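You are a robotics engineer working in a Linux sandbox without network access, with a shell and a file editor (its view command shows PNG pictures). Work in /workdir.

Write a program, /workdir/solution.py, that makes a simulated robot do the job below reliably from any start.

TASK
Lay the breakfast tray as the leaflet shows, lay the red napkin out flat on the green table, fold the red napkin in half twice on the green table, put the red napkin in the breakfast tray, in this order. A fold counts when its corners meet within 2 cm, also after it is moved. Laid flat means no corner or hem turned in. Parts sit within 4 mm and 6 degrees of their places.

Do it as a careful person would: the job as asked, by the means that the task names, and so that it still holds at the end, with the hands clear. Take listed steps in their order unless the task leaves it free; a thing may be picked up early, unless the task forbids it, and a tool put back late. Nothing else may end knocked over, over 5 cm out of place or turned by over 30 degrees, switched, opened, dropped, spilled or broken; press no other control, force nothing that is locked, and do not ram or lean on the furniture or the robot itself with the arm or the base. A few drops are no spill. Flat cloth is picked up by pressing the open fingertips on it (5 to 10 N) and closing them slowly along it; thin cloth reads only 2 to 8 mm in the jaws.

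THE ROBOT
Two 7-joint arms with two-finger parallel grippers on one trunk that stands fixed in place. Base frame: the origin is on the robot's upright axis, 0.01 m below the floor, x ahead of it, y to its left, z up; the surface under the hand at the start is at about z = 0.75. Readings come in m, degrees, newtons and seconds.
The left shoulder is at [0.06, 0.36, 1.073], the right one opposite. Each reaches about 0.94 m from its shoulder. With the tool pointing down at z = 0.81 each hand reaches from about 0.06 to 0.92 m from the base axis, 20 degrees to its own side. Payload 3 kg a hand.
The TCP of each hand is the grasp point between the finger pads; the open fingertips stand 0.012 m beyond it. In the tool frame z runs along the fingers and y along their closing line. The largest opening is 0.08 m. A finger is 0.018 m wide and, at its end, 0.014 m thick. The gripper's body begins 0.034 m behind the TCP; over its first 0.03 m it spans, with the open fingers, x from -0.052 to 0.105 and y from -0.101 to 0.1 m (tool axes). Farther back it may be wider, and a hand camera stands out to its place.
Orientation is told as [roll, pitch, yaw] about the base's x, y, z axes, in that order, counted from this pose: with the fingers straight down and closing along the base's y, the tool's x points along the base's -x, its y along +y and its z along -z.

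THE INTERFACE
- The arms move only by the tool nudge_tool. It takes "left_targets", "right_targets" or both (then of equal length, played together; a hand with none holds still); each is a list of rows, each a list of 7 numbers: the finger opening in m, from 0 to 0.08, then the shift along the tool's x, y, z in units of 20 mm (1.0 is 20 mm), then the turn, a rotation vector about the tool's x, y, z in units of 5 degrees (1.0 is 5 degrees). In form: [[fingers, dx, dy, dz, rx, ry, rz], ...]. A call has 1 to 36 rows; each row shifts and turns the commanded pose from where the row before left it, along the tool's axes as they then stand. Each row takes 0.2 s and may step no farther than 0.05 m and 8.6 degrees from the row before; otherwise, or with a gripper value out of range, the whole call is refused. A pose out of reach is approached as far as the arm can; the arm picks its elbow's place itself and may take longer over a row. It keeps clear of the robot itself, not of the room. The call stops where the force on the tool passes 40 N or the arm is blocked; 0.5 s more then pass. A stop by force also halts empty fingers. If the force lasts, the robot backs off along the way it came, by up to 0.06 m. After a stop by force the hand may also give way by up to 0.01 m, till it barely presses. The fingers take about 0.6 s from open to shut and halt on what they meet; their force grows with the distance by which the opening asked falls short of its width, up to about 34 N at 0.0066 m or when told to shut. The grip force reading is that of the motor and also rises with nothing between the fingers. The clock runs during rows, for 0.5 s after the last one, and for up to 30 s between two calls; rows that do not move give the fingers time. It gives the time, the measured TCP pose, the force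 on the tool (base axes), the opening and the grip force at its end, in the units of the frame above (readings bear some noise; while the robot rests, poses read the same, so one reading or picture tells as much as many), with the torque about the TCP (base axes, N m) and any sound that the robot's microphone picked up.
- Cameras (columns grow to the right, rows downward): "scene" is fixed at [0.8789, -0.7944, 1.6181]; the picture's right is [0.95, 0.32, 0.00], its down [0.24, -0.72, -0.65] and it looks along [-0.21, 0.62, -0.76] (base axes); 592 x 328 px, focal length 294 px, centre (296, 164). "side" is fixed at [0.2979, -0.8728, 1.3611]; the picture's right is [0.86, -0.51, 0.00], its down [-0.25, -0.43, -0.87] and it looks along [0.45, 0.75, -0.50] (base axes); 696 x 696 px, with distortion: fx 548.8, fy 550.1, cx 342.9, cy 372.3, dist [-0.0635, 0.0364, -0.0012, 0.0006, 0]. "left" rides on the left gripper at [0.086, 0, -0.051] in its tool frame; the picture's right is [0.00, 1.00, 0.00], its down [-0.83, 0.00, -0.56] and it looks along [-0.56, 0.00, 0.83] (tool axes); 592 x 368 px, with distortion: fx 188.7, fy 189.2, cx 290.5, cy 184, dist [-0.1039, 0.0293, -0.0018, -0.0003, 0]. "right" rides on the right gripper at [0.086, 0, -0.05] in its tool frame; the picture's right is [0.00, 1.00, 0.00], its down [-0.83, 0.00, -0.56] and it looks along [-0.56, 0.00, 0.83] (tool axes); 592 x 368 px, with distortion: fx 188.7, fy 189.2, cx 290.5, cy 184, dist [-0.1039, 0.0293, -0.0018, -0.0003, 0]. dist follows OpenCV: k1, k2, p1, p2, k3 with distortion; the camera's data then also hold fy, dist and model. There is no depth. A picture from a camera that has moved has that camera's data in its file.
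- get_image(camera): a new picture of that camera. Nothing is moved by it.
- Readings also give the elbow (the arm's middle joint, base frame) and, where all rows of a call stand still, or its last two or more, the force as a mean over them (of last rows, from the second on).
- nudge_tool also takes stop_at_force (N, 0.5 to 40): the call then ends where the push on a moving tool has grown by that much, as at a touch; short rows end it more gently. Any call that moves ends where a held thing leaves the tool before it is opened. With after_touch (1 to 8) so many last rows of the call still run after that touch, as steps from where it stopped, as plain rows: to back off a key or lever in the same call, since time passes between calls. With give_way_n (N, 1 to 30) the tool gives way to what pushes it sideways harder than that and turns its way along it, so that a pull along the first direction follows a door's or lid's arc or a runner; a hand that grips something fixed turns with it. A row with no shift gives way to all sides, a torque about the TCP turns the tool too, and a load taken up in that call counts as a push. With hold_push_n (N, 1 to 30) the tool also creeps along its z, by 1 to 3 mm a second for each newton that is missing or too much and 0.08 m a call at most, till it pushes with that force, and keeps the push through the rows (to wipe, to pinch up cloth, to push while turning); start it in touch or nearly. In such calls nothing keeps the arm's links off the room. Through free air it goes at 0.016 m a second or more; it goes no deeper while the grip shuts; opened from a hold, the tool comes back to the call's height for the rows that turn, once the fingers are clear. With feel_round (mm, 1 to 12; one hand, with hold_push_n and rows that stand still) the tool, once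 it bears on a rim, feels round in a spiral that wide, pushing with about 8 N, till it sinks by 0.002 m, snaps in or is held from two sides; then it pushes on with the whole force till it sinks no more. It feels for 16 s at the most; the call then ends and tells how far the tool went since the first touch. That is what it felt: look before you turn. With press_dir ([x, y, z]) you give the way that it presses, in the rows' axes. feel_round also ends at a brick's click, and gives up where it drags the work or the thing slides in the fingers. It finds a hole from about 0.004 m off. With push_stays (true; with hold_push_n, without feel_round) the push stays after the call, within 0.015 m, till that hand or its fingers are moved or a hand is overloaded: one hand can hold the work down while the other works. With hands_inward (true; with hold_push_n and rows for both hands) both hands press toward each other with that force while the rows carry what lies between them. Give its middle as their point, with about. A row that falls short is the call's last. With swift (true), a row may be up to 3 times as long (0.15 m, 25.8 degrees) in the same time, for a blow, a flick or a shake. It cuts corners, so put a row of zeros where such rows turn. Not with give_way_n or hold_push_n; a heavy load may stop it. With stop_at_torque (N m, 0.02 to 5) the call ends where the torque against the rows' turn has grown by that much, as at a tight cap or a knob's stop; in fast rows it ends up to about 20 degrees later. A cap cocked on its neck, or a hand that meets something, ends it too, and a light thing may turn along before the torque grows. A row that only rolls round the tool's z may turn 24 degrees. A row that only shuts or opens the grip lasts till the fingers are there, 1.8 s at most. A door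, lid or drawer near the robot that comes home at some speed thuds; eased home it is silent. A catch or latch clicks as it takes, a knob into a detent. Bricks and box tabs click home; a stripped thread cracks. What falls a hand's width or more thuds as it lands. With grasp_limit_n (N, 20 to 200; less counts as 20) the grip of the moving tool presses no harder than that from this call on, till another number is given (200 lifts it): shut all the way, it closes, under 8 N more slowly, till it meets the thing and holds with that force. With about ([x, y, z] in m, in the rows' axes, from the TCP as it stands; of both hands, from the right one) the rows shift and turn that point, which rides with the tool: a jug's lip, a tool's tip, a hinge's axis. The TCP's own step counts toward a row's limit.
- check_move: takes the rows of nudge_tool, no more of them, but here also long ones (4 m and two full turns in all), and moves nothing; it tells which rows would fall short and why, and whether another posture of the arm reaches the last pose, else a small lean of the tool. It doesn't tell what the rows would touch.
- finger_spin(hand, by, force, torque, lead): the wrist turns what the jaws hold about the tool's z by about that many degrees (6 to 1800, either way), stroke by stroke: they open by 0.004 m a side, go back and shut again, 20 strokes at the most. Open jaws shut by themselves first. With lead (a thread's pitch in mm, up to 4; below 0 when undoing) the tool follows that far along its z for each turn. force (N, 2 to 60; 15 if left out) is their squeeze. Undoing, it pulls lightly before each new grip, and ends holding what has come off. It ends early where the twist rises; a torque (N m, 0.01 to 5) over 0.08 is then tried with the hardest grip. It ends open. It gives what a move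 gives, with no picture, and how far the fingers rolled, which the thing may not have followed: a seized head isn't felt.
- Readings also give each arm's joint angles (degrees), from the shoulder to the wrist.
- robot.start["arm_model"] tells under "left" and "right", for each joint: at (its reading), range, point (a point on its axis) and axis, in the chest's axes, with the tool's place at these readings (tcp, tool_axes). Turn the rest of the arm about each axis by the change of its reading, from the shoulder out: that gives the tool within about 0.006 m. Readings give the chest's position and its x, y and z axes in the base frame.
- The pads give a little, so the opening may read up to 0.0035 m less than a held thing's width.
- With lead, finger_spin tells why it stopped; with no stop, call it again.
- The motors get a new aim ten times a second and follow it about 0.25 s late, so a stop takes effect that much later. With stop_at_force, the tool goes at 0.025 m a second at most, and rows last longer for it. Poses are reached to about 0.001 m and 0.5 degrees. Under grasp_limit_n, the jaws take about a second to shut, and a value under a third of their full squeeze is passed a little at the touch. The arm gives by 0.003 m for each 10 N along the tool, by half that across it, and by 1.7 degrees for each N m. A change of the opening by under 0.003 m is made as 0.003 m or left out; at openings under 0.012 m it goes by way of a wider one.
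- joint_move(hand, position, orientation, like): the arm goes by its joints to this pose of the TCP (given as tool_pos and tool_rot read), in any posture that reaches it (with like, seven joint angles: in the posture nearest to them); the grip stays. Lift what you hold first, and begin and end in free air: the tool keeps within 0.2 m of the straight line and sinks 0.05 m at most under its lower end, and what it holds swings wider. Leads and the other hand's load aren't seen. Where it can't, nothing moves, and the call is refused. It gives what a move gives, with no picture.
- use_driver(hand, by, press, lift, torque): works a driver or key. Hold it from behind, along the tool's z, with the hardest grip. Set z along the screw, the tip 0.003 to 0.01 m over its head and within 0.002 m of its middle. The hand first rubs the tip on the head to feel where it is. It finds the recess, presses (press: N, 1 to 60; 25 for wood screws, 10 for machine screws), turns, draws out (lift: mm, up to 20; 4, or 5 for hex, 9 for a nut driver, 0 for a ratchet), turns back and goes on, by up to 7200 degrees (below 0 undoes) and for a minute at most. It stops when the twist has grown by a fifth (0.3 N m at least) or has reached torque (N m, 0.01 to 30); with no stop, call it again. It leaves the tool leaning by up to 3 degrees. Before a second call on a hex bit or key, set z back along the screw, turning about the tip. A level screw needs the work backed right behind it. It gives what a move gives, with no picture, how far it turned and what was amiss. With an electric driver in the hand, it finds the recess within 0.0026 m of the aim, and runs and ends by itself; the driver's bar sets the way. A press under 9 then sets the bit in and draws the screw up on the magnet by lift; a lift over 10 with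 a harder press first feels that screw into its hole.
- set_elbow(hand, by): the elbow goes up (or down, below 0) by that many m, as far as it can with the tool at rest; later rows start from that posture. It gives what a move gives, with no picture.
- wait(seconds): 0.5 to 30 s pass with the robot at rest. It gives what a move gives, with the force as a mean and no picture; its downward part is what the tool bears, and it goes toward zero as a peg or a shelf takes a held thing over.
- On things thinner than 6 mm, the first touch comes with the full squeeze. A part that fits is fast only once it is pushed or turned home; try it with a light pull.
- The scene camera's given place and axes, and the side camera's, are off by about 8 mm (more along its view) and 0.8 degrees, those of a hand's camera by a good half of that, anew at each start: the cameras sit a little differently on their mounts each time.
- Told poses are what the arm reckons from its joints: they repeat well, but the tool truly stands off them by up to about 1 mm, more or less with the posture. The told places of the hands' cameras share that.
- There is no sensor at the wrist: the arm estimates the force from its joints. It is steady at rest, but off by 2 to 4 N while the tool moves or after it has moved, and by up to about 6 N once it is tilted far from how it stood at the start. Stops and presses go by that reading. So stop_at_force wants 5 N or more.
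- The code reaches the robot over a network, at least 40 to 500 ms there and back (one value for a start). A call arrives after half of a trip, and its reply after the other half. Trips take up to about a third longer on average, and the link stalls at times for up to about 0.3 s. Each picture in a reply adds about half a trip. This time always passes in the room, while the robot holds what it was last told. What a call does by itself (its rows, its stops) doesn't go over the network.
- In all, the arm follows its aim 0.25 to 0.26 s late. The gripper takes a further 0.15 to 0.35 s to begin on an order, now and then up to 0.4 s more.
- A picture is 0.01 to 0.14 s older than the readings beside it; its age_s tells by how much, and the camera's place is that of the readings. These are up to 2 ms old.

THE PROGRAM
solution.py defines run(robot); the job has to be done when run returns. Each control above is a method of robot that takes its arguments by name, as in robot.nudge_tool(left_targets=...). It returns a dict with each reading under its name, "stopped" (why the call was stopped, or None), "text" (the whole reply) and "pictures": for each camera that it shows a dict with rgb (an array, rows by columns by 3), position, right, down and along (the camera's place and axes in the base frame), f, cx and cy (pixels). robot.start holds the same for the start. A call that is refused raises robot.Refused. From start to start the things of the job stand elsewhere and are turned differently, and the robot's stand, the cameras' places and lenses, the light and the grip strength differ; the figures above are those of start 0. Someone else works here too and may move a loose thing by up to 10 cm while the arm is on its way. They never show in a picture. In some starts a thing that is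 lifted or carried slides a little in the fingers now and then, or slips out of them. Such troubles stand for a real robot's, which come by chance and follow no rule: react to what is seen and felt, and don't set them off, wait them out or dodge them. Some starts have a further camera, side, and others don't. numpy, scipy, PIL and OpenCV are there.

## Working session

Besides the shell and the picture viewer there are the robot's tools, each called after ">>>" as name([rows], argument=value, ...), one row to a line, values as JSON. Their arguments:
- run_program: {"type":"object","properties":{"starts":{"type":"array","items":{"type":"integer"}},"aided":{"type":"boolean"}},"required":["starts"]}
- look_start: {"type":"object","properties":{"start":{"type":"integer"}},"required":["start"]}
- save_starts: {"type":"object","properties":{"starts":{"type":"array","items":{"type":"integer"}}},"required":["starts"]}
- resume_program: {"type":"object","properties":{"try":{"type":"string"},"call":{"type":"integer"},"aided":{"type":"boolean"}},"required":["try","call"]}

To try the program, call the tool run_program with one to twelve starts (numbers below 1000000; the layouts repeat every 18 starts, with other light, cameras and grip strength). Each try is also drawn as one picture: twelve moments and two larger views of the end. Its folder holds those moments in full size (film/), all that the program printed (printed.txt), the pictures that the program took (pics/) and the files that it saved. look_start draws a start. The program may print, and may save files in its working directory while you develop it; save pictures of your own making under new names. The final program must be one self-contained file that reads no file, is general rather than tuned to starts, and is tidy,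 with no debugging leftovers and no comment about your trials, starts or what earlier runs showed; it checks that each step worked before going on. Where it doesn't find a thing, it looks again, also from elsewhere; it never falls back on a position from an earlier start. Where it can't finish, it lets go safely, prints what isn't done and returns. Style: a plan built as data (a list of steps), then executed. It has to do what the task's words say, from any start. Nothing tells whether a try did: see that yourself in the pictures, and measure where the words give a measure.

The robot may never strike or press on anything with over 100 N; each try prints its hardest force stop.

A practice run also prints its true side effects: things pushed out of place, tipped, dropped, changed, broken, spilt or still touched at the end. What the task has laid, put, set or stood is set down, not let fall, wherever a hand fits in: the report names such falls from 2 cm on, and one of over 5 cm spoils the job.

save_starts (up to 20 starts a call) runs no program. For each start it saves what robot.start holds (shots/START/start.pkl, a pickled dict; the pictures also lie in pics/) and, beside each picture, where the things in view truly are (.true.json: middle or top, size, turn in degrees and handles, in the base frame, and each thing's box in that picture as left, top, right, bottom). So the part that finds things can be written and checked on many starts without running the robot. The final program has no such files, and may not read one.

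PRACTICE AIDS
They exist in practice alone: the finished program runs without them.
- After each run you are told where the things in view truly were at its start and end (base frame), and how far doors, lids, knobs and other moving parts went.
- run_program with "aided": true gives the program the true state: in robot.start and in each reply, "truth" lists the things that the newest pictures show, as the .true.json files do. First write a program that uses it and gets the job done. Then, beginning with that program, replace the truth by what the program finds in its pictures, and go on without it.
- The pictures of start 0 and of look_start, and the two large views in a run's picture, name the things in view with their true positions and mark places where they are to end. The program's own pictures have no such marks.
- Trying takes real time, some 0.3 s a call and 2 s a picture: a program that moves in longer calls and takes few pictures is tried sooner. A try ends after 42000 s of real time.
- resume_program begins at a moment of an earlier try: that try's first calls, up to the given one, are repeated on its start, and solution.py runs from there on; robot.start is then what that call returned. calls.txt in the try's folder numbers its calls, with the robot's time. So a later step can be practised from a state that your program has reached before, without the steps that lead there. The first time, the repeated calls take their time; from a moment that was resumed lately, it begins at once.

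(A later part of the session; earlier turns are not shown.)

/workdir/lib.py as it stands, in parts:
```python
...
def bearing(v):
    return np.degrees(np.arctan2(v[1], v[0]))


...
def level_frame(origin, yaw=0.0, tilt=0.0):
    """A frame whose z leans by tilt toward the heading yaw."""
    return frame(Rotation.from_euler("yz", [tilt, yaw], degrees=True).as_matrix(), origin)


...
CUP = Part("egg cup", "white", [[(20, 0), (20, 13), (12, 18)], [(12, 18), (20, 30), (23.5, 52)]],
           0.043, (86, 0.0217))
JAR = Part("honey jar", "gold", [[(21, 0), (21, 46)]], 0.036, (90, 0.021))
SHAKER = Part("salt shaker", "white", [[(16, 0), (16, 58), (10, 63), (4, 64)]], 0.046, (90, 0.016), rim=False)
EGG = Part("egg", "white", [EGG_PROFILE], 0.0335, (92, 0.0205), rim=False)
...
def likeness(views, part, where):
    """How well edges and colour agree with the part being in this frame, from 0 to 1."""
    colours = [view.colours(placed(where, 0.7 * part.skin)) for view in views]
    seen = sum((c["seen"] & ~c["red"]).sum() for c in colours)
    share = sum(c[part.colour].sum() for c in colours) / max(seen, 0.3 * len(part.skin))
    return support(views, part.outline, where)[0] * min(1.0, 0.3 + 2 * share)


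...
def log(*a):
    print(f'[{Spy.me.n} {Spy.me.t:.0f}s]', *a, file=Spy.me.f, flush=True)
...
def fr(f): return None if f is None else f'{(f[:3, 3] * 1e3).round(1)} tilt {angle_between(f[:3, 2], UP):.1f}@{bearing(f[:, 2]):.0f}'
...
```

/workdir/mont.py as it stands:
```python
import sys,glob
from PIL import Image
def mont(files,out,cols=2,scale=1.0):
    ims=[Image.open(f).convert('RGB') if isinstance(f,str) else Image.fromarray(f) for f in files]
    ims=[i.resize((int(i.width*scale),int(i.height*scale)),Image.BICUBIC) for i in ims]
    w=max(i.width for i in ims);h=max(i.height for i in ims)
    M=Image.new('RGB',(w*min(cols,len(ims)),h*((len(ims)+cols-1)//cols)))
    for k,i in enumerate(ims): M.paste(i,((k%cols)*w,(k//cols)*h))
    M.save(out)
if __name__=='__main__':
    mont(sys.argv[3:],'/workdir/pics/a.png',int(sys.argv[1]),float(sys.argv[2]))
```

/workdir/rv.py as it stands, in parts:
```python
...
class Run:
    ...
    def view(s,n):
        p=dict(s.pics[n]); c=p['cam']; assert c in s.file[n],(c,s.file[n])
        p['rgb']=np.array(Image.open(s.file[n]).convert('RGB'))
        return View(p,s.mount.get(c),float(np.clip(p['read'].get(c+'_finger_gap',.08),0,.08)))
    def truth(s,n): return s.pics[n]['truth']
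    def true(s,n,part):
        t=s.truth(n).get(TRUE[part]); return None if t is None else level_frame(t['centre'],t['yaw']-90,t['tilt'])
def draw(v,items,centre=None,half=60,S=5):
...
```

View /workdir/pics/a.png

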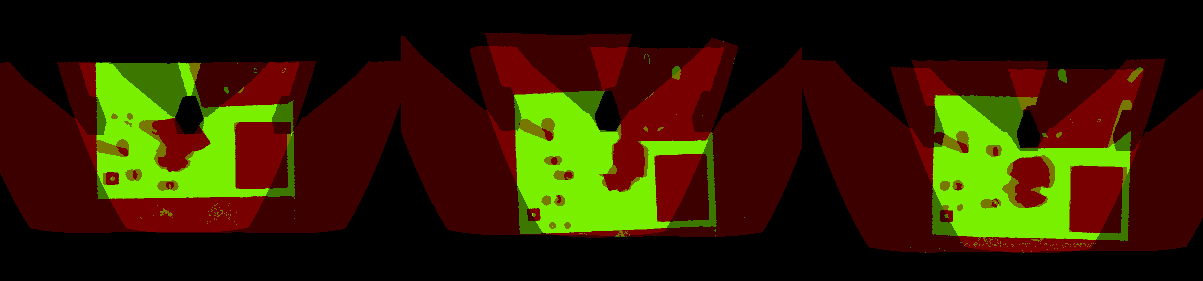

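>>> run_program(starts=[0,1,2,4,5,6,13,15], aided=true)

```text
start 0: the program ran to its end; ended at 459 s after 248 calls; force stops 0; side effects: none; picture: runs/009_start0/film.png
truly, at the start (base frame, m): blue juice glass middle [0.636, 0.372, 0.791], turned 84.0 degrees; white egg cup middle [0.741, 0.224, 0.776], turned 115.0 degrees; small honey jar middle [0.476, 0.151, 0.773], turned 161.0 degrees; salt shaker middle [0.774, 0.345, 0.782], turned -172.0 degrees; white egg middle [0.527, 0.315, 0.77], turned -96.0 degrees; red napkin middle [0.654, 0.116, 0.771], its own corners [[0.615, 0.212, 0.75], [0.565, 0.089, 0.754], [0.684, -0.049, 0.75], [0.732, 0.235, 0.807]], 33% lying open; green table top [0.765, 0.029, 0.75], turned -89.0 degrees; breakfast tray top [0.586, -0.299, 0.756], turned -89.0 degrees; egg rest middle [0.509, 0.435, 0.757], turned -89.0 degrees; breakfast tray middle [0.62, -0.299, 0.759], turned -89.0 degrees
truly, at the end (base frame, m): blue juice glass middle [0.739, -0.215, 0.797], turned 81.0 degrees; white egg cup middle [0.571, -0.067, 0.776], turned 135.0 degrees; small honey jar middle [0.476, 0.151, 0.773], turned 161.0 degrees; salt shaker middle [0.774, 0.345, 0.782], turned -172.0 degrees; white egg middle [0.527, 0.315, 0.77], turned -96.0 degrees; red napkin middle [0.648, -0.13, 0.767], its own corners [[0.64, -0.064, 0.75], [0.552, -0.11, 0.75], [0.829, -0.189, 0.75], [0.594, -0.078, 0.805]], 20% lying open; green table top [0.765, 0.029, 0.75], turned -89.0 degrees; breakfast tray top [0.586, -0.299, 0.756], turned -89.0 degrees; breakfast tray middle [0.62, -0.298, 0.759], turned -89.0 degrees; egg rest middle [0.509, 0.435, 0.757], turned -89.0 degrees; breakfast tray leaflet middle [0.965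, -0.214, 0.882], turned -88.0 degrees
the egg cup does not go into its place
the tray is no longer where it was
the tray is no longer where it was
the egg cup does not go into its place

start 1: the program ran to its end; ended at 319 s after 137 calls; force stops 0; side effects: none; picture: runs/009_start1/film.png
truly, at the start (base frame, m): blue juice glass middle [0.432, -0.012, 0.784], turned -88.0 degrees; white egg cup middle [0.528, 0.131, 0.769], turned -163.0 degrees; small honey jar middle [0.364, 0.11, 0.766], turned -6.0 degrees; salt shaker middle [0.704, 0.238, 0.775], turned -78.0 degrees; white egg middle [0.684, 0.071, 0.762], turned 84.0 degrees; red napkin middle [0.61, -0.161, 0.763], its own corners [[0.535, -0.102, 0.744], [0.519, -0.187, 0.747], [0.594, -0.206, 0.767], [0.702, -0.129, 0.743]], 27% lying open; green table top [0.661, -0.168, 0.743], turned -78.0 degrees; breakfast tray top [0.546, -0.524, 0.749], turned -78.0 degrees; breakfast tray middle [0.579, -0.517, 0.752], turned -78.0 degrees; egg rest middle [0.333, 0.183, 0.75], turned -78.0 degrees
truly, at the end (base frame, m): blue juice glass middle [0.681, -0.414, 0.79], turned -87.0 degrees; white egg cup middle [0.694, -0.474, 0.775], turned 92.0 degrees; small honey jar middle [0.704, -0.528, 0.772], turned 24.0 degrees; salt shaker middle [0.721, 0.285, 0.759], turned -22.0 degrees; white egg middle [0.684, 0.071, 0.762], turned 84.0 degrees; red napkin middle [0.61, -0.161, 0.763], its own corners [[0.535, -0.102, 0.744], [0.519, -0.187, 0.747], [0.594, -0.206, 0.767], [0.702, -0.129, 0.743]], 27% lying open; green table top [0.661, -0.168, 0.743], turned -78.0 degrees; breakfast tray top [0.546, -0.524, 0.749], turned -78.0 degrees; breakfast tray middle [0.579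, -0.517, 0.752], turned -78.0 degrees; breakfast tray leaflet middle [0.883, -0.365, 0.875], turned -80.0 degrees
stopped in row 4 (left hand): the held thing left the tool; the commanded pose is now the measured one
no hand can take the salt shaker where it is
no hand can take the salt shaker where it is
no hand can take the salt shaker where it is

start 2: the program ran to its end; ended at 424 s after 182 calls; force stops 0; side effects: none; picture: runs/009_start2/film.png
truly, at the start (base frame, m): blue juice glass middle [0.755, 0.413, 0.78], turned 133.0 degrees; white egg cup middle [0.455, 0.335, 0.765], turned -88.0 degrees; small honey jar middle [0.609, 0.254, 0.762], turned -82.0 degrees; salt shaker middle [0.509, 0.405, 0.771], turned 140.0 degrees; white egg middle [0.595, 0.382, 0.759], turned 120.0 degrees; red napkin middle [0.642, 0.093, 0.761], its own corners [[0.568, 0.149, 0.748], [0.549, 0.065, 0.745], [0.634, 0.053, 0.764], [0.702, 0.159, 0.739]], 26% lying open; green table top [0.727, 0.054, 0.739], turned -80.0 degrees; breakfast tray top [0.6, -0.297, 0.745], turned -80.0 degrees; egg rest middle [0.411, 0.416, 0.746], turned -80.0 degrees; breakfast tray leaflet middle [0.958, -0.16, 0.872], turned -77.0 degrees; breakfast tray middle [0.633, -0.291, 0.748], turned -80.0 degrees
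truly, at the end (base frame, m): blue juice glass middle [0.738, -0.193, 0.786], turned 132.0 degrees; white egg cup middle [0.75, -0.252, 0.771], turned 153.0 degrees; small honey jar middle [0.759, -0.307, 0.768], turned -21.0 degrees; salt shaker middle [0.606, -0.126, 0.755], turned -156.0 degrees; white egg middle [0.595, 0.382, 0.759], turned 120.0 degrees; red napkin middle [0.642, 0.093, 0.761], its own corners [[0.568, 0.149, 0.748], [0.549, 0.065, 0.745], [0.634, 0.053, 0.764], [0.702, 0.159, 0.739]], 26% lying open; green table top [0.727, 0.054, 0.739], turned -80.0 degrees; breakfast tray top [0.6, -0.297, 0.745], turned -80.0 degrees; breakfast tray middle [0.633, -0.291, 0.748], turned -80.0 degrees; egg rest middle [0.411, 0.416, 0.746], turned -80.0 degrees
stopped in row 4 (right hand): the held thing left the tool; the commanded pose is now the measured one
stopped in row 4 (right hand): the held thing left the tool; the commanded pose is now the measured one
no hand can take the salt shaker where it is
no hand can take the salt shaker where it is
no hand can take the salt shaker where it is

start 4: the program ran to its end; ended at 456 s after 157 calls; force stops 0; side effects: none; picture: runs/009_start4/film.png
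truly, at the start (base frame, m): blue juice glass middle [0.539, 0.211, 0.773], turned -38.0 degrees; white egg cup middle [0.732, 0.215, 0.758], turned -127.0 degrees; small honey jar middle [0.532, 0.292, 0.755], turned -101.0 degrees; salt shaker middle [0.619, 0.324, 0.764], turned -69.0 degrees; white egg middle [0.762, 0.307, 0.752], turned -45.0 degrees; red napkin middle [0.632, -0.028, 0.754], its own corners [[0.583, 0.066, 0.733], [0.535, -0.026, 0.741], [0.603, -0.159, 0.733], [0.708, 0.007, 0.733]], 28% lying open; green table top [0.744, -0.025, 0.732], turned -96.0 degrees; breakfast tray top [0.527, -0.329, 0.738], turned -96.0 degrees; egg rest middle [0.538, 0.409, 0.739], turned -96.0 degrees; breakfast tray middle [0.561, -0.333, 0.741], turned -96.0 degrees; breakfast tray leaflet middle [0.937, -0.257, 0.865], turned -94.0 degrees
truly, at the end (base frame, m): blue juice glass middle [0.69, -0.265, 0.779], turned -36.0 degrees; white egg cup middle [0.41, -0.14, 0.758], turned 77.0 degrees; small honey jar middle [0.532, 0.292, 0.755], turned -101.0 degrees; salt shaker middle [0.619, 0.324, 0.764], turned -69.0 degrees; white egg middle [0.762, 0.307, 0.752], turned -45.0 degrees; red napkin middle [0.632, -0.028, 0.754], its own corners [[0.583, 0.066, 0.733], [0.535, -0.026, 0.741], [0.603, -0.159, 0.733], [0.708, 0.007, 0.733]], 28% lying open; green table top [0.744, -0.025, 0.732], turned -96.0 degrees; breakfast tray top [0.527, -0.329, 0.738], turned -96.0 degrees; breakfast tray middle [0.561, -0.333, 0.741], turned -96.0 degrees; egg rest middle [0.538, 0.409, 0.739], turned -96.0 degrees
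the egg cup does not sit in its place
the egg cup does not keep still
the egg cup is nowhere to be seen
the egg cup is no longer where it was

start 5: the program ran to its end; ended at 290 s after 151 calls; force stops 0; side effects: none; picture: runs/009_start5/film.png
truly, at the start (base frame, m): blue juice glass middle [0.608, 0.106, 0.788], turned 62.0 degrees; white egg cup middle [0.808, 0.169, 0.773], turned 113.0 degrees; small honey jar middle [0.694, 0.242, 0.77], turned -146.0 degrees; salt shaker middle [0.564, 0.214, 0.779], turned -49.0 degrees; white egg middle [0.412, 0.123, 0.767], turned 116.0 degrees; red napkin middle [0.566, -0.08, 0.768], its own corners [[0.534, 0.011, 0.751], [0.477, -0.071, 0.75], [0.527, -0.112, 0.773], [0.64, -0.084, 0.748]], 25% lying open; green table top [0.666, -0.147, 0.747], turned -101.0 degrees; breakfast tray top [0.422, -0.43, 0.753], turned -101.0 degrees; breakfast tray middle [0.456, -0.437, 0.756], turned -101.0 degrees; breakfast tray leaflet middle [0.816, -0.408, 0.88], turned -103.0 degrees; egg rest middle [0.5, 0.304, 0.754], turned -101.0 degrees
truly, at the end (base frame, m): blue juice glass middle [0.59, -0.382, 0.794], turned 62.0 degrees; white egg cup middle [0.578, -0.441, 0.779], turned 157.0 degrees; small honey jar middle [0.568, -0.495, 0.776], turned -116.0 degrees; salt shaker middle [0.557, -0.547, 0.785], turned -19.0 degrees; white egg middle [0.412, 0.123, 0.767], turned 116.0 degrees; red napkin middle [0.566, -0.08, 0.768], its own corners [[0.534, 0.011, 0.751], [0.477, -0.071, 0.75], [0.527, -0.112, 0.773], [0.64, -0.084, 0.748]], 25% lying open; green table top [0.666, -0.147, 0.747], turned -101.0 degrees; breakfast tray top [0.422, -0.43, 0.753], turned -101.0 degrees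; breakfast tray leaflet middle [0.816, -0.408, 0.88], turned -103.0 degrees; breakfast tray middle [0.456, -0.437, 0.756], turned -101.0 degrees; egg rest middle [0.5, 0.304, 0.754], turned -101.0 degrees
no hand can take the egg where it is
no hand can take the egg where it is
no hand can take the egg where it is
no hand can take the egg where it is

start 6: the program ran to its end; ended at 373 s after 184 calls; force stops 0; side effects: none; picture: runs/009_start6/film.png
truly, at the start (base frame, m): blue juice glass middle [0.812, -0.028, 0.777], turned 33.0 degrees; white egg cup middle [0.561, 0.148, 0.762], turned -75.0 degrees; small honey jar middle [0.54, 0.062, 0.759], turned -172.0 degrees; salt shaker middle [0.746, 0.219, 0.768], turned 164.0 degrees; white egg middle [0.477, 0.208, 0.756], turned 14.0 degrees; red napkin middle [0.666, -0.08, 0.76], its own corners [[0.629, 0.014, 0.737], [0.575, -0.072, 0.739], [0.631, -0.118, 0.788], [0.732, -0.069, 0.737]], 25% lying open; green table top [0.704, -0.141, 0.736], turned -100.0 degrees; breakfast tray top [0.468, -0.431, 0.742], turned -100.0 degrees; egg rest middle [0.526, 0.305, 0.743], turned -100.0 degrees; breakfast tray middle [0.502, -0.437, 0.745], turned -100.0 degrees
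truly, at the end (base frame, m): blue juice glass middle [0.634, -0.378, 0.783], turned 49.0 degrees; white egg cup middle [0.623, -0.436, 0.768], turned 166.0 degrees; small honey jar middle [0.614, -0.492, 0.765], turned -142.0 degrees; salt shaker middle [0.606, -0.544, 0.774], turned -166.0 degrees; white egg middle [0.623, -0.436, 0.807], turned -158.0 degrees; red napkin middle [0.666, -0.08, 0.76], its own corners [[0.629, 0.014, 0.737], [0.575, -0.072, 0.739], [0.631, -0.118, 0.788], [0.732, -0.069, 0.737]], 25% lying open; green table top [0.704, -0.141, 0.736], turned -100.0 degrees; breakfast tray top [0.468, -0.431, 0.742], turned -100.0 degrees; breakfast tray middle [0.502, -0.437, 0.745], turned -100.0 degrees; egg rest middle [0.526, 0.305, 0.743], turned -100.0 degrees; breakfast tray leaflet middle [0.872, -0.393, 0.869], turned -99.0 degrees
the egg is no longer where it was
laid

start 13: the program ran to its end; ended at 417 s after 206 calls; force stops 0; side effects: none; picture: runs/009_start13/film.png
truly, at the start (base frame, m): blue juice glass middle [0.501, 0.172, 0.784], turned -94.0 degrees; white egg cup middle [0.742, 0.306, 0.769], turned 131.0 degrees; small honey jar middle [0.677, 0.501, 0.766], turned 96.0 degrees; salt shaker middle [0.489, 0.397, 0.775], turned 104.0 degrees; white egg middle [0.442, 0.244, 0.763], turned 108.0 degrees; red napkin middle [0.569, 0.08, 0.766], its own corners [[0.497, 0.145, 0.744], [0.503, 0.043, 0.747], [0.58, -0.041, 0.744], [0.648, 0.176, 0.744]], 29% lying open; green table top [0.722, 0.068, 0.743], turned -85.0 degrees; breakfast tray top [0.564, -0.271, 0.749], turned -85.0 degrees; egg rest middle [0.439, 0.456, 0.75], turned -85.0 degrees; breakfast tray middle [0.598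, -0.268, 0.752], turned -85.0 degrees
truly, at the end (base frame, m): blue juice glass middle [0.711, -0.179, 0.79], turned -124.0 degrees; white egg cup middle [0.717, -0.238, 0.775], turned -174.0 degrees; small honey jar middle [0.723, -0.295, 0.772], turned 141.0 degrees; salt shaker middle [0.725, -0.346, 0.781], turned 149.0 degrees; white egg middle [0.717, -0.238, 0.814], turned 155.0 degrees; red napkin middle [0.569, 0.08, 0.766], its own corners [[0.497, 0.145, 0.744], [0.503, 0.043, 0.747], [0.58, -0.041, 0.744], [0.648, 0.176, 0.744]], 29% lying open; green table top [0.722, 0.068, 0.743], turned -85.0 degrees; breakfast tray top [0.564, -0.271, 0.749], turned -85.0 degrees; breakfast tray middle [0.598, -0.268, 0.752], turned -85.0 degrees; egg rest middle [0.439, 0.456, 0.75], turned -85.0 degrees
the fingers did not close on the egg cup
the honey jar does not keep still
laid

start 15: the program ran to its end; ended at 307 s after 169 calls; force stops 0; side effects: none; picture: runs/009_start15/film.png
truly, at the start (base frame, m): blue juice glass middle [0.639, 0.323, 0.773], turned -174.0 degrees; white egg cup middle [0.704, 0.16, 0.758], turned -148.0 degrees; small honey jar middle [0.525, 0.039, 0.755], turned -19.0 degrees; salt shaker middle [0.877, 0.16, 0.764], turned 178.0 degrees; white egg middle [0.528, 0.249, 0.768], turned -64.0 degrees; red napkin middle [0.647, -0.036, 0.754], its own corners [[0.616, 0.055, 0.733], [0.547, -0.042, 0.739], [0.621, -0.082, 0.758], [0.754, 0.003, 0.733]], 26% lying open; green table top [0.765, -0.103, 0.732], turned -96.0 degrees; breakfast tray top [0.55, -0.408, 0.738], turned -96.0 degrees; egg rest middle [0.528, 0.249, 0.739], turned -64.0 degrees; breakfast tray middle [0.584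, -0.412, 0.741], turned -96.0 degrees; breakfast tray leaflet middle [0.975, -0.359, 0.865], turned -95.0 degrees
truly, at the end (base frame, m): blue juice glass middle [0.712, -0.343, 0.779], turned -173.0 degrees; white egg cup middle [0.705, -0.404, 0.764], turned 106.0 degrees; small honey jar middle [0.701, -0.459, 0.761], turned 57.0 degrees; salt shaker middle [0.695, -0.512, 0.77], turned -151.0 degrees; white egg middle [0.705, -0.404, 0.803], turned -34.0 degrees; red napkin middle [0.647, -0.036, 0.754], its own corners [[0.616, 0.055, 0.733], [0.547, -0.042, 0.739], [0.621, -0.082, 0.758], [0.754, 0.003, 0.733]], 26% lying open; green table top [0.765, -0.103, 0.732], turned -96.0 degrees; breakfast tray top [0.55, -0.408, 0.738], turned -96.0 degrees; egg rest middle [0.527, 0.249, 0.739], turned -64.0 degrees; breakfast tray middle [0.584, -0.412, 0.741], turned -96.0 degrees
laid
```

```bash
cd /workdir; cat > lg.sh <<'EOF'
#!/bin/sh
# lg.sh run start from to : compact log
sed -n "${3:-1},${4:-999}p" runs/$1_start$2/log.txt | sed "s/np.float64//g; s/[',]//g; s/  */ /g; s/tilt /t/g; s/; the commanded pose is now the measured one//" | grep -v "touch (False" | cut -c1-${W:-170}
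EOF
chmod +x lg.sh; ./lg.sh 009 0 14 34; echo; ./lg.sh 009 1 | tail -9; echo; ./lg.sh 009 2 | tail -22 | head -17; echo; ./lg.sh 009 4 8
```

```text
[53 95s] locate (egg cup [juice honey egg salt egg c] [745.4 223.5 775.1] t0.0@0 [741. 224. 776.] t0.0@0)
[53 95s] plan_transfer (left 4.0 [0.745 0.224 0.792 0.0 0.0 -74.223] [0.571 -0.08 0.792 0.0 0.0 -29.223] relay)
[60 119s] pick_up ([ 0.1 0.3 17. ] t179.7@-102 [ 0.6 0.9 16.3] t179.7@-90 0.045)
[63 125s] check_hold (same [-0.2 -0. 16.4] t179.8@-117 0.045)
[65 129s] touch (True [0.1 -0.6 8.0] [2.7 -0.3 1.8])
[67 133s] plan_transfer (right 1.8 [0.571 -0.08 0.792 0.0 0.0 30.777] [0.741 -0.276 0.798 0.0 0.0 90.777] direct)
[75 149s] pick_up ([-1.6 0.8 17.3] t179.9@59 [ 1.3 -0.6 14.1] t179.9@90 0.0441)
[77 153s] check_hold (SLID [ 0.8 0.3 14.8] t179.9@79 [ 1.8 -0.1 14. ] t179.9@180 0.0441)
[79 157s] touch (True [-0.0 -0.1 15.6] [-0.4 -0.3 -0.6])
[81 159s] check_hold (SLID [ 0.8 0.4 11.9] t179.3@-49 [ 1.6 0.5 11.8] t178.8@131 0.0428)
[83 163s] touch (True [0.8 0.0 17.2] [-0.2 -0.8 2.8])
[86 167s] touch (True [-0.5 0.0 17.7] [-0.9 -1.0 3.3])
[89 172s] touch (True [0.1 -1.2 17.6] [1.8 -0.2 2.6])
[92 177s] touch (True [0.8 0.7 18.1] [2.2 -1.2 2.4])
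[95 182s] touch (True [-0.4 0.7 16.7] [0.3 0.4 0.7])
[97 183s] check_hold (SLID [ 0.8 -0.4 10.9] t178.4@71 [ 1.8 -1.2 10.4] t178.8@138 0.0428)
[99 187s] touch (True [0.5 -0.4 14.5] [1.4 0.6 1.7])
[101 188s] check_hold (SLID [1.5 0.5 7.1] t173.6@-177 [ 1.7 -0.3 6.9] t172.9@121 0.0414)
[103 193s] touch (True [-0.2 0.3 19.4] [-1.6 -0.9 3.3])

[114 208s] ! nudge_tool [stopped in row 4 (left hand): the held thing left the tool]
[115 210s] SETBACK in lay_part stopped in row 4 (left hand): the held thing left the tool
[122 217s] locate (salt shaker [juice egg c honey egg salt ] [722.6 285.7 758. ] t90.0@67 [721. 285. 759.] t90.0@-112)
[122 217s] SETBACK in plan_transfer no hand can take the salt shaker where it is
[129 252s] locate (salt shaker [juice egg c honey egg salt ] [722.5 285.7 758. ] t90.0@67 [721. 285. 759.] t90.0@-112)
[129 252s] SETBACK in plan_transfer no hand can take the salt shaker where it is
[136 287s] locate (salt shaker [juice egg c honey egg salt ] [722.7 286. 758. ] t90.0@67 [721. 285. 759.] t90.0@-112)
[136 287s] SETBACK in plan_transfer no hand can take the salt shaker where it is
[137 319s] END real 486

[117 240s] locate (honey jar [juice egg c honey egg salt ] [580.3 -73.1 762. ] t0.0@0 [580. -73. 762.] t0.0@-0)
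[117 240s] plan_transfer (right 0.2 [0.58 -0.073 0.775 0.0 0.0 24.915] [0.758 -0.307 0.781 0.0 0.0 84.915] direct)
[124 260s] pick_up ([-0. 0.3 13.3] t179.8@-127 [-0.2 -0.4 13.2] t179.8@-117 0.0409)
[126 265s] check_hold (same [ 0.1 0.5 14.5] t179.9@-45 0.0409)
[128 271s] touch (True [0.6 -0.3 5.9] [0.4 0.1 0.6])
[131 275s] seen_in_seat (goal [ 759. -306.7 768. ] t0.0@0 seen [ 760.3 -307.2 768. ] t0.0@0 true [ 759. -307. 768.] t0.0@-0)
[137 283s] locate (salt shaker [juice egg c honey egg salt ] [509.9 406.6 771. ] t0.0@0 [509. 405. 771.] t0.0@0)
[137 283s] plan_transfer (left 1.2 [0.51 0.407 0.785 0.0 0.0 -35.247] [0.586 -0.078 0.785 0.0 0.0 -35.247] relay)
[144 304s] pick_up ([-0.1 0.2 14.3] t179.6@-59 [ 0.1 -0.2 14.1] t179.6@-56 0.0316)
[146 309s] check_hold (same [ 0.9 0.1 15.6] t179.8@-63 0.0316)
[148 314s] touch (True [0.1 0.0 6.1] [0.0 -1.2 1.2])
[150 318s] plan_transfer (right 0.2 [0.586 -0.078 0.785 0.0 0.0 24.753] [0.768 -0.358 0.791 0.0 0.0 84.753] direct)
[158 334s] pick_up ([-0.8 -0.1 14.5] t179.8@46 [ 0.5 -0.1 14.3] t179.8@27 0.0313)
[159 336s] ! nudge_tool [stopped in row 4 (right hand): the held thing left the tool]
[160 339s] SETBACK in lay_part stopped in row 4 (right hand): the held thing left the tool
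[167 347s] locate (salt shaker [juice egg c honey egg salt ] [ 606.7 -126.7 755. ] t90.0@-67 [ 606. -126. 755.] t90.0@114)
[167 347s] SETBACK in plan_transfer no hand can take the salt shaker where it is

[34 72s] seen_in_seat (goal [ 689.6 -265.7 778.9] t0.0@0 seen [ 687.1 -265.8 778.9] t0.0@0 true [ 689. -265. 779.] t0.0@-0)
[40 77s] locate (egg cup [juice egg honey egg c salt ] [733. 215. 757.9] t0.0@0 [732. 215. 758.] t0.0@180)
[40 77s] plan_transfer (left 2.8 [0.733 0.215 0.775 0.0 0.0 -51.038] [0.484 -0.103 0.775 0.0 0.0 -36.038] relay)
[47 100s] pick_up ([ 0.4 -0. 16.8] t179.9@126 [ 1.7 0.5 16.8] t179.9@135 0.0444)
[49 105s] check_hold (same [ 1.7 -0.2 17.1] t179.7@-108 0.0444)
[51 108s] touch (True [-1.2 -0.2 5.9] [-0.6 -0.6 0.1])
[53 112s] plan_transfer (right 1.7 [0.484 -0.103 0.775 0.0 0.0 23.962] [0.683 -0.325 0.781 0.0 0.0 -81.038] direct)
[61 126s] pick_up ([-1.6 -0.2 17.9] t179.8@56 [-1.2 -0.1 18. ] t179.8@63 0.0444)
[63 131s] check_hold (same [-0.7 -0.5 18.5] t179.8@117 0.0444)
[65 135s] touch (True [0.2 -0.1 17.8] [-1.1 -0.8 0.5])
[67 136s] check_hold (same [-0.7 -0.3 17.9] t178.9@28 0.0444)
[69 139s] touch (True [0.0 -0.0 17.8] [-2.4 1.0 2.5])
[72 143s] touch (True [0.6 0.1 17.5] [1.3 -0.4 0.5])
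[75 147s] touch (True [-0.7 -0.2 17.6] [-0.6 -0.2 -0.2])
[78 151s] touch (True [0.0 0.0 17.4] [0.3 -1.4 1.4])
[81 155s] touch (True [-0.1 -0.3 17.8] [0.5 -0.5 1.1])
[83 156s] check_hold (SLID [-15.4 -1.1 23.5] t178.6@102 [-0.7 -0.9 17. ] t178.6@54 0.0444)
[85 160s] touch (True [0.8 0.0 11.9] [-0.4 -0.9 0.6])
[88 163s] SETBACK in seen_in_seat the egg cup does not sit in its place
[101 206s] locate (egg cup [juice egg honey salt egg c] [ 687. -347.3 771.6] t86.0@-67 [ 689. -348. 766.] t66.0@82)
[101 206s] plan_transfer (right 6.5 [0.694 -0.363 0.773 0.0 -21.0 112.776] [0.445 -0.135 0.775 0.0 65.0 9.1] relay)
[106 242s] SETBACK in pick_up the egg cup does not keep still
[128 326s] SETBACK in locate the egg cup is nowhere to be seen
[141 397s] locate (egg cup [juice egg honey salt egg c] [ 687. -347.1 771.6] t86.0@-67 [ 689. -348. 766.] t66.0@82)
[141 397s] plan_transfer (right 6.5 [0.694 -0.363 0.773 0.0 -21.0 112.697] [0.445 -0.135 0.775 0.0 65.0 9.1] relay)
[148 438s] pick_up ([-19.1 -0.3 8.7] t115.0@0 [-11.2 -0.4 11.8] t94.7@-158 0.0444)
[150 445s] check_hold (SLID [-16.7 -0.4 3.1] t107.2@1 [-11.6 -0.6 11.6] t128.8@-17 0.0444)
[152 448s] touch (True [0.5 0.4 8.9] [0.6 1.8 1.3])
[154 451s] plan_transfer (right 1.7 [0.445 -0.135 0.775 0.0 0.0 24.1] [0.683 -0.325 0.781 0.0 0.0 -80.9] direct)
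[156 455s] SETBACK in pick_up the egg cup is no longer where it was
[157 456s] END real 981
```

```bash
cd /workdir && ./lg.sh 009 5 | tail -3; echo; ./lg.sh 009 6 | tail -16; echo; ./lg.sh 009 13 | grep -B2 SETBACK;  ./lg.sh 009 13 | tail -11; echo;  ./lg.sh 009 15 | tail -8
```

```text
[150 284s] locate (egg [juice salt egg c honey egg] [413.4 123.3 768.1] t92.0@30 [412. 123. 767.] t92.0@26)
[150 284s] SETBACK in plan_transfer no hand can take the egg where it is
[151 290s] END real 378

[123 250s] seen_in_seat (goal [ 607.3 -543.8 774.8] t0.0@0 seen [ 607.5 -543.4 774.8] t0.0@0 true [ 606. -544. 774.] t0.0@180)
[129 257s] locate (egg [juice salt egg c honey egg] [478.1 206.8 757.3] t92.0@-72 [477. 208. 756.] t92.0@-76)
[129 257s] plan_transfer (right 7.2 [0.48 0.202 0.757 0.0 47.0 -72.043] [0.624 -0.436 0.812 0.0 -45.0 110.345] direct)
[132 277s] SETBACK in pick_up the egg is no longer where it was
[139 285s] locate (egg [juice salt egg c honey egg] [478.3 206.7 757.3] t92.0@-72 [477. 208. 756.] t92.0@-76)
[139 285s] plan_transfer (right 7.2 [0.48 0.202 0.757 0.0 47.0 -71.569] [0.624 -0.436 0.812 0.0 -45.0 110.345] direct)
[147 311s] pick_up ([ 3.9 -0.2 3.1] t134.9@-180 [ 3.2 -0.9 4.2] t134.8@-179 0.041)
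[150 320s] check_hold (SLID [3.7 0. 4.5] t138.8@-180 [ 3. -0.3 4.9] t132.1@180 0.041)
[152 326s] touch (True [0.4 0.7 6.4] [-2.0 0.1 0.6])
[159 336s] seen_in_seat (goal [ 623.9 -436.7 806.8] t0.0@0 seen [ 623.8 -436. 807.7] t6.7@107 true [ 624. -436. 807.] t7.0@112)
[159 336s] plan_transfer (right 0.2 [0.624 -0.435 0.813 0.0 0.0 65.694] [0.624 -0.437 0.812 0.0 0.0 65.694] direct)
[166 346s] pick_up ([0.4 0.3 4.9] t173.3@138 [0.8 0.4 5.6] t172.9@134 0.0408)
[168 348s] check_hold (same [0.2 0.4 4.8] t172.9@134 0.0408)
[170 354s] touch (True [-0.1 0.2 6.5] [-0.1 1.0 1.4])
[177 364s] seen_in_seat (goal [ 624.3 -436.7 806.8] t0.0@0 seen [ 623.5 -436.5 807.5] t0.4@78 true [ 623. -436. 807.] t1.0@112)
[184 372s] END real 461

[40 67s] locate (egg cup [juice egg honey egg c salt ] [743.3 305.9 769.5] t0.0@0 [742. 306. 769.] t0.0@0)
[40 67s] plan_transfer (left 2.9 [0.743 0.306 0.786 0.0 0.0 -25.538] [0.52 -0.074 0.786 0.0 0.0 -25.538] relay)
[46 98s] SETBACK in pick_up the fingers did not close on the egg cup
--
[98 212s] touch (True [-1.0 -0.5 6.3] [0.5 -0.5 0.5])
[100 215s] plan_transfer (right 0.2 [0.484 -0.076 0.779 0.0 0.0 34.467] [0.721 -0.295 0.785 0.0 0.0 79.467] direct)
[106 224s] SETBACK in pick_up the honey jar does not keep still
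[167 345s] locate (egg [juice salt egg c honey egg] [443.2 243.9 764. ] t92.0@13 [442. 244. 763.] t92.0@18)
[167 345s] plan_transfer (right 7.8 [0.448 0.245 0.764 0.0 2.0 12.751] [0.469 -0.057 0.764 0.0 2.0 30.0] relay)
[175 369s] pick_up ([ 7.8 0.2 -1.2] t89.8@180 [ 7.4 -0.1 -0.1] t89.8@-180 0.0406)
[177 373s] check_hold (same [ 6.4 -0.5 -0.3] t89.8@-179 0.0406)
[179 376s] touch (True [1.0 0.4 6.2] [-0.6 -0.2 -2.2])
[181 379s] plan_transfer (right 6.5 [0.469 -0.057 0.764 0.0 52.0 30.0] [0.717 -0.238 0.818 0.0 -40.0 64.473] direct)
[188 388s] pick_up ([3.4 0.1 3.5] t139.8@-179 [2.8 0.8 4.4] t139.8@-179 0.041)
[190 394s] check_hold (same [2.4 0.5 4.9] t139.8@-180 0.041)
[192 399s] touch (True [0.5 -0.2 6.7] [0.5 -3.5 -1.8])
[199 408s] seen_in_seat (goal [ 716.2 -238.6 813.5] t0.0@0 seen [ 716.5 -238.1 814.2] t2.2@-103 true [ 717. -238. 814.] t1.0@65)
[206 417s] END real 557

[137 250s] seen_in_seat (goal [ 696.2 -510.2 770.2] t0.0@0 seen [ 695.4 -510.4 770.2] t0.0@0 true [ 695. -512. 770.] t0.0@180)
[143 257s] locate (egg [juice salt egg c honey egg] [529.3 250.5 768.2] t0.0@0 [528. 249. 768.] t0.0@-0)
[143 257s] plan_transfer (right 0.6 [0.529 0.25 0.773 0.0 -5.0 39.341] [0.705 -0.403 0.807 0.0 -5.0 69.341] direct)
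[151 277s] pick_up ([-0.4 -0.1 3. ] t175.1@-180 [ 0.6 -0.4 3.3] t175.1@180 0.04)
[153 282s] check_hold (same [0.4 0.3 3.4] t175.3@-178 0.04)
[155 288s] touch (True [-0.5 -0.7 6.6] [-0.1 1.4 0.6])
[162 298s] seen_in_seat (goal [ 705. -403.4 802.2] t0.0@0 seen [ 704.9 -403.6 803.1] t2.9@86 true [ 705. -404. 803.] t2.0@-124)
[169 306s] END real 370
```

```bash
cd /workdir && cat > t1.py <<'EOF'
from rv import *
ims=[]
def truetray(R,n):
    t=R.truth(n)['breakfast tray']; return level_frame([*t['centre'][:2],R.tray[2,3]],t['yaw']+90)
R=Run('runs/009_start4'); print(R.mount['right'].error, R.tray[:3,3], bearing(R.tray[:,0]), R.truth(63)['breakfast tray'])
for n in (63,67,83):
    v=R.view(n); t=R.true(n,CUP); ims.append(draw(v,[(CUP.outline,t,(0,255,0)),(tray_outline,R.tray,(255,255,0))],t[:3,3]-[0,0,.03],130,2)); print(fr(t))
R=Run('runs/009_start6'); n=132; v=R.view(n); t=R.true(n,EGG); ims.append(draw(v,[(EGG.outline,t,(0,255,0))],t[:3,3],130,2)); print(likeness([v],EGG,t))
R=Run('runs/009_start13'); n=106; v=R.view(n); t=R.true(n,JAR); ims.append(draw(v,[(JAR.outline,t,(0,255,0))],t[:3,3],65,4)); print(likeness([v],JAR,t))
R=Run('runs/009_start1'); n=121; v=R.view(n); t=R.true(n,SHAKER); ims.append(draw(v,[],t[:3,3],43,6)); print(likeness([v],SHAKER,t))
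mont(ims,'pics/a.png',3)
EOF
OMP_NUM_THREADS=1 python3 t1.py; ./lg.sh 009 13 13 19
```

```text
[ 0.0026  0.0002  0.0004 -0.3401 -0.3046  0.1981] [ 0.561  -0.3323  0.7319] -5.899874791191748 {'name': 'breakfast tray', 'centre': [0.561, -0.333, 0.741], 'size': [0.248, 0.316, 0.018], 'yaw': -96.0, 'tilt': 0, 'foot_top_z': [0.732, 0.75]}
[ 683. -327.  800.] tilt 0.0@0
[ 679. -324.  788.] tilt 1.0@53
[ 674. -324.  788.] tilt 1.0@54
0.22419857193359863
0.6404250090825079
0.5052459990262985
[53 105s] locate (egg cup [juice egg honey egg c salt ] [713. 385.1 769.5] t0.0@0 [711. 388. 769.] t0.0@0)
[53 105s] plan_transfer (left 2.9 [0.713 0.385 0.786 0.0 0.0 -25.538] [0.52 -0.074 0.786 0.0 0.0 -25.538] relay)
[60 135s] pick_up ([-0.2 0.3 16.7] t179.8@-147 [ 0.3 -0.3 16.2] t179.9@180 0.0458)
[62 140s] check_hold (same [ 0.1 0.3 16.5] t179.9@-135 0.0458)
[64 144s] touch (True [-0.4 -0.8 5.9] [0.0 -0.2 -0.4])
[66 147s] plan_transfer (right 1.8 [0.52 -0.074 0.786 0.0 0.0 34.462] [0.717 -0.239 0.792 0.0 0.0 94.462] direct)
```

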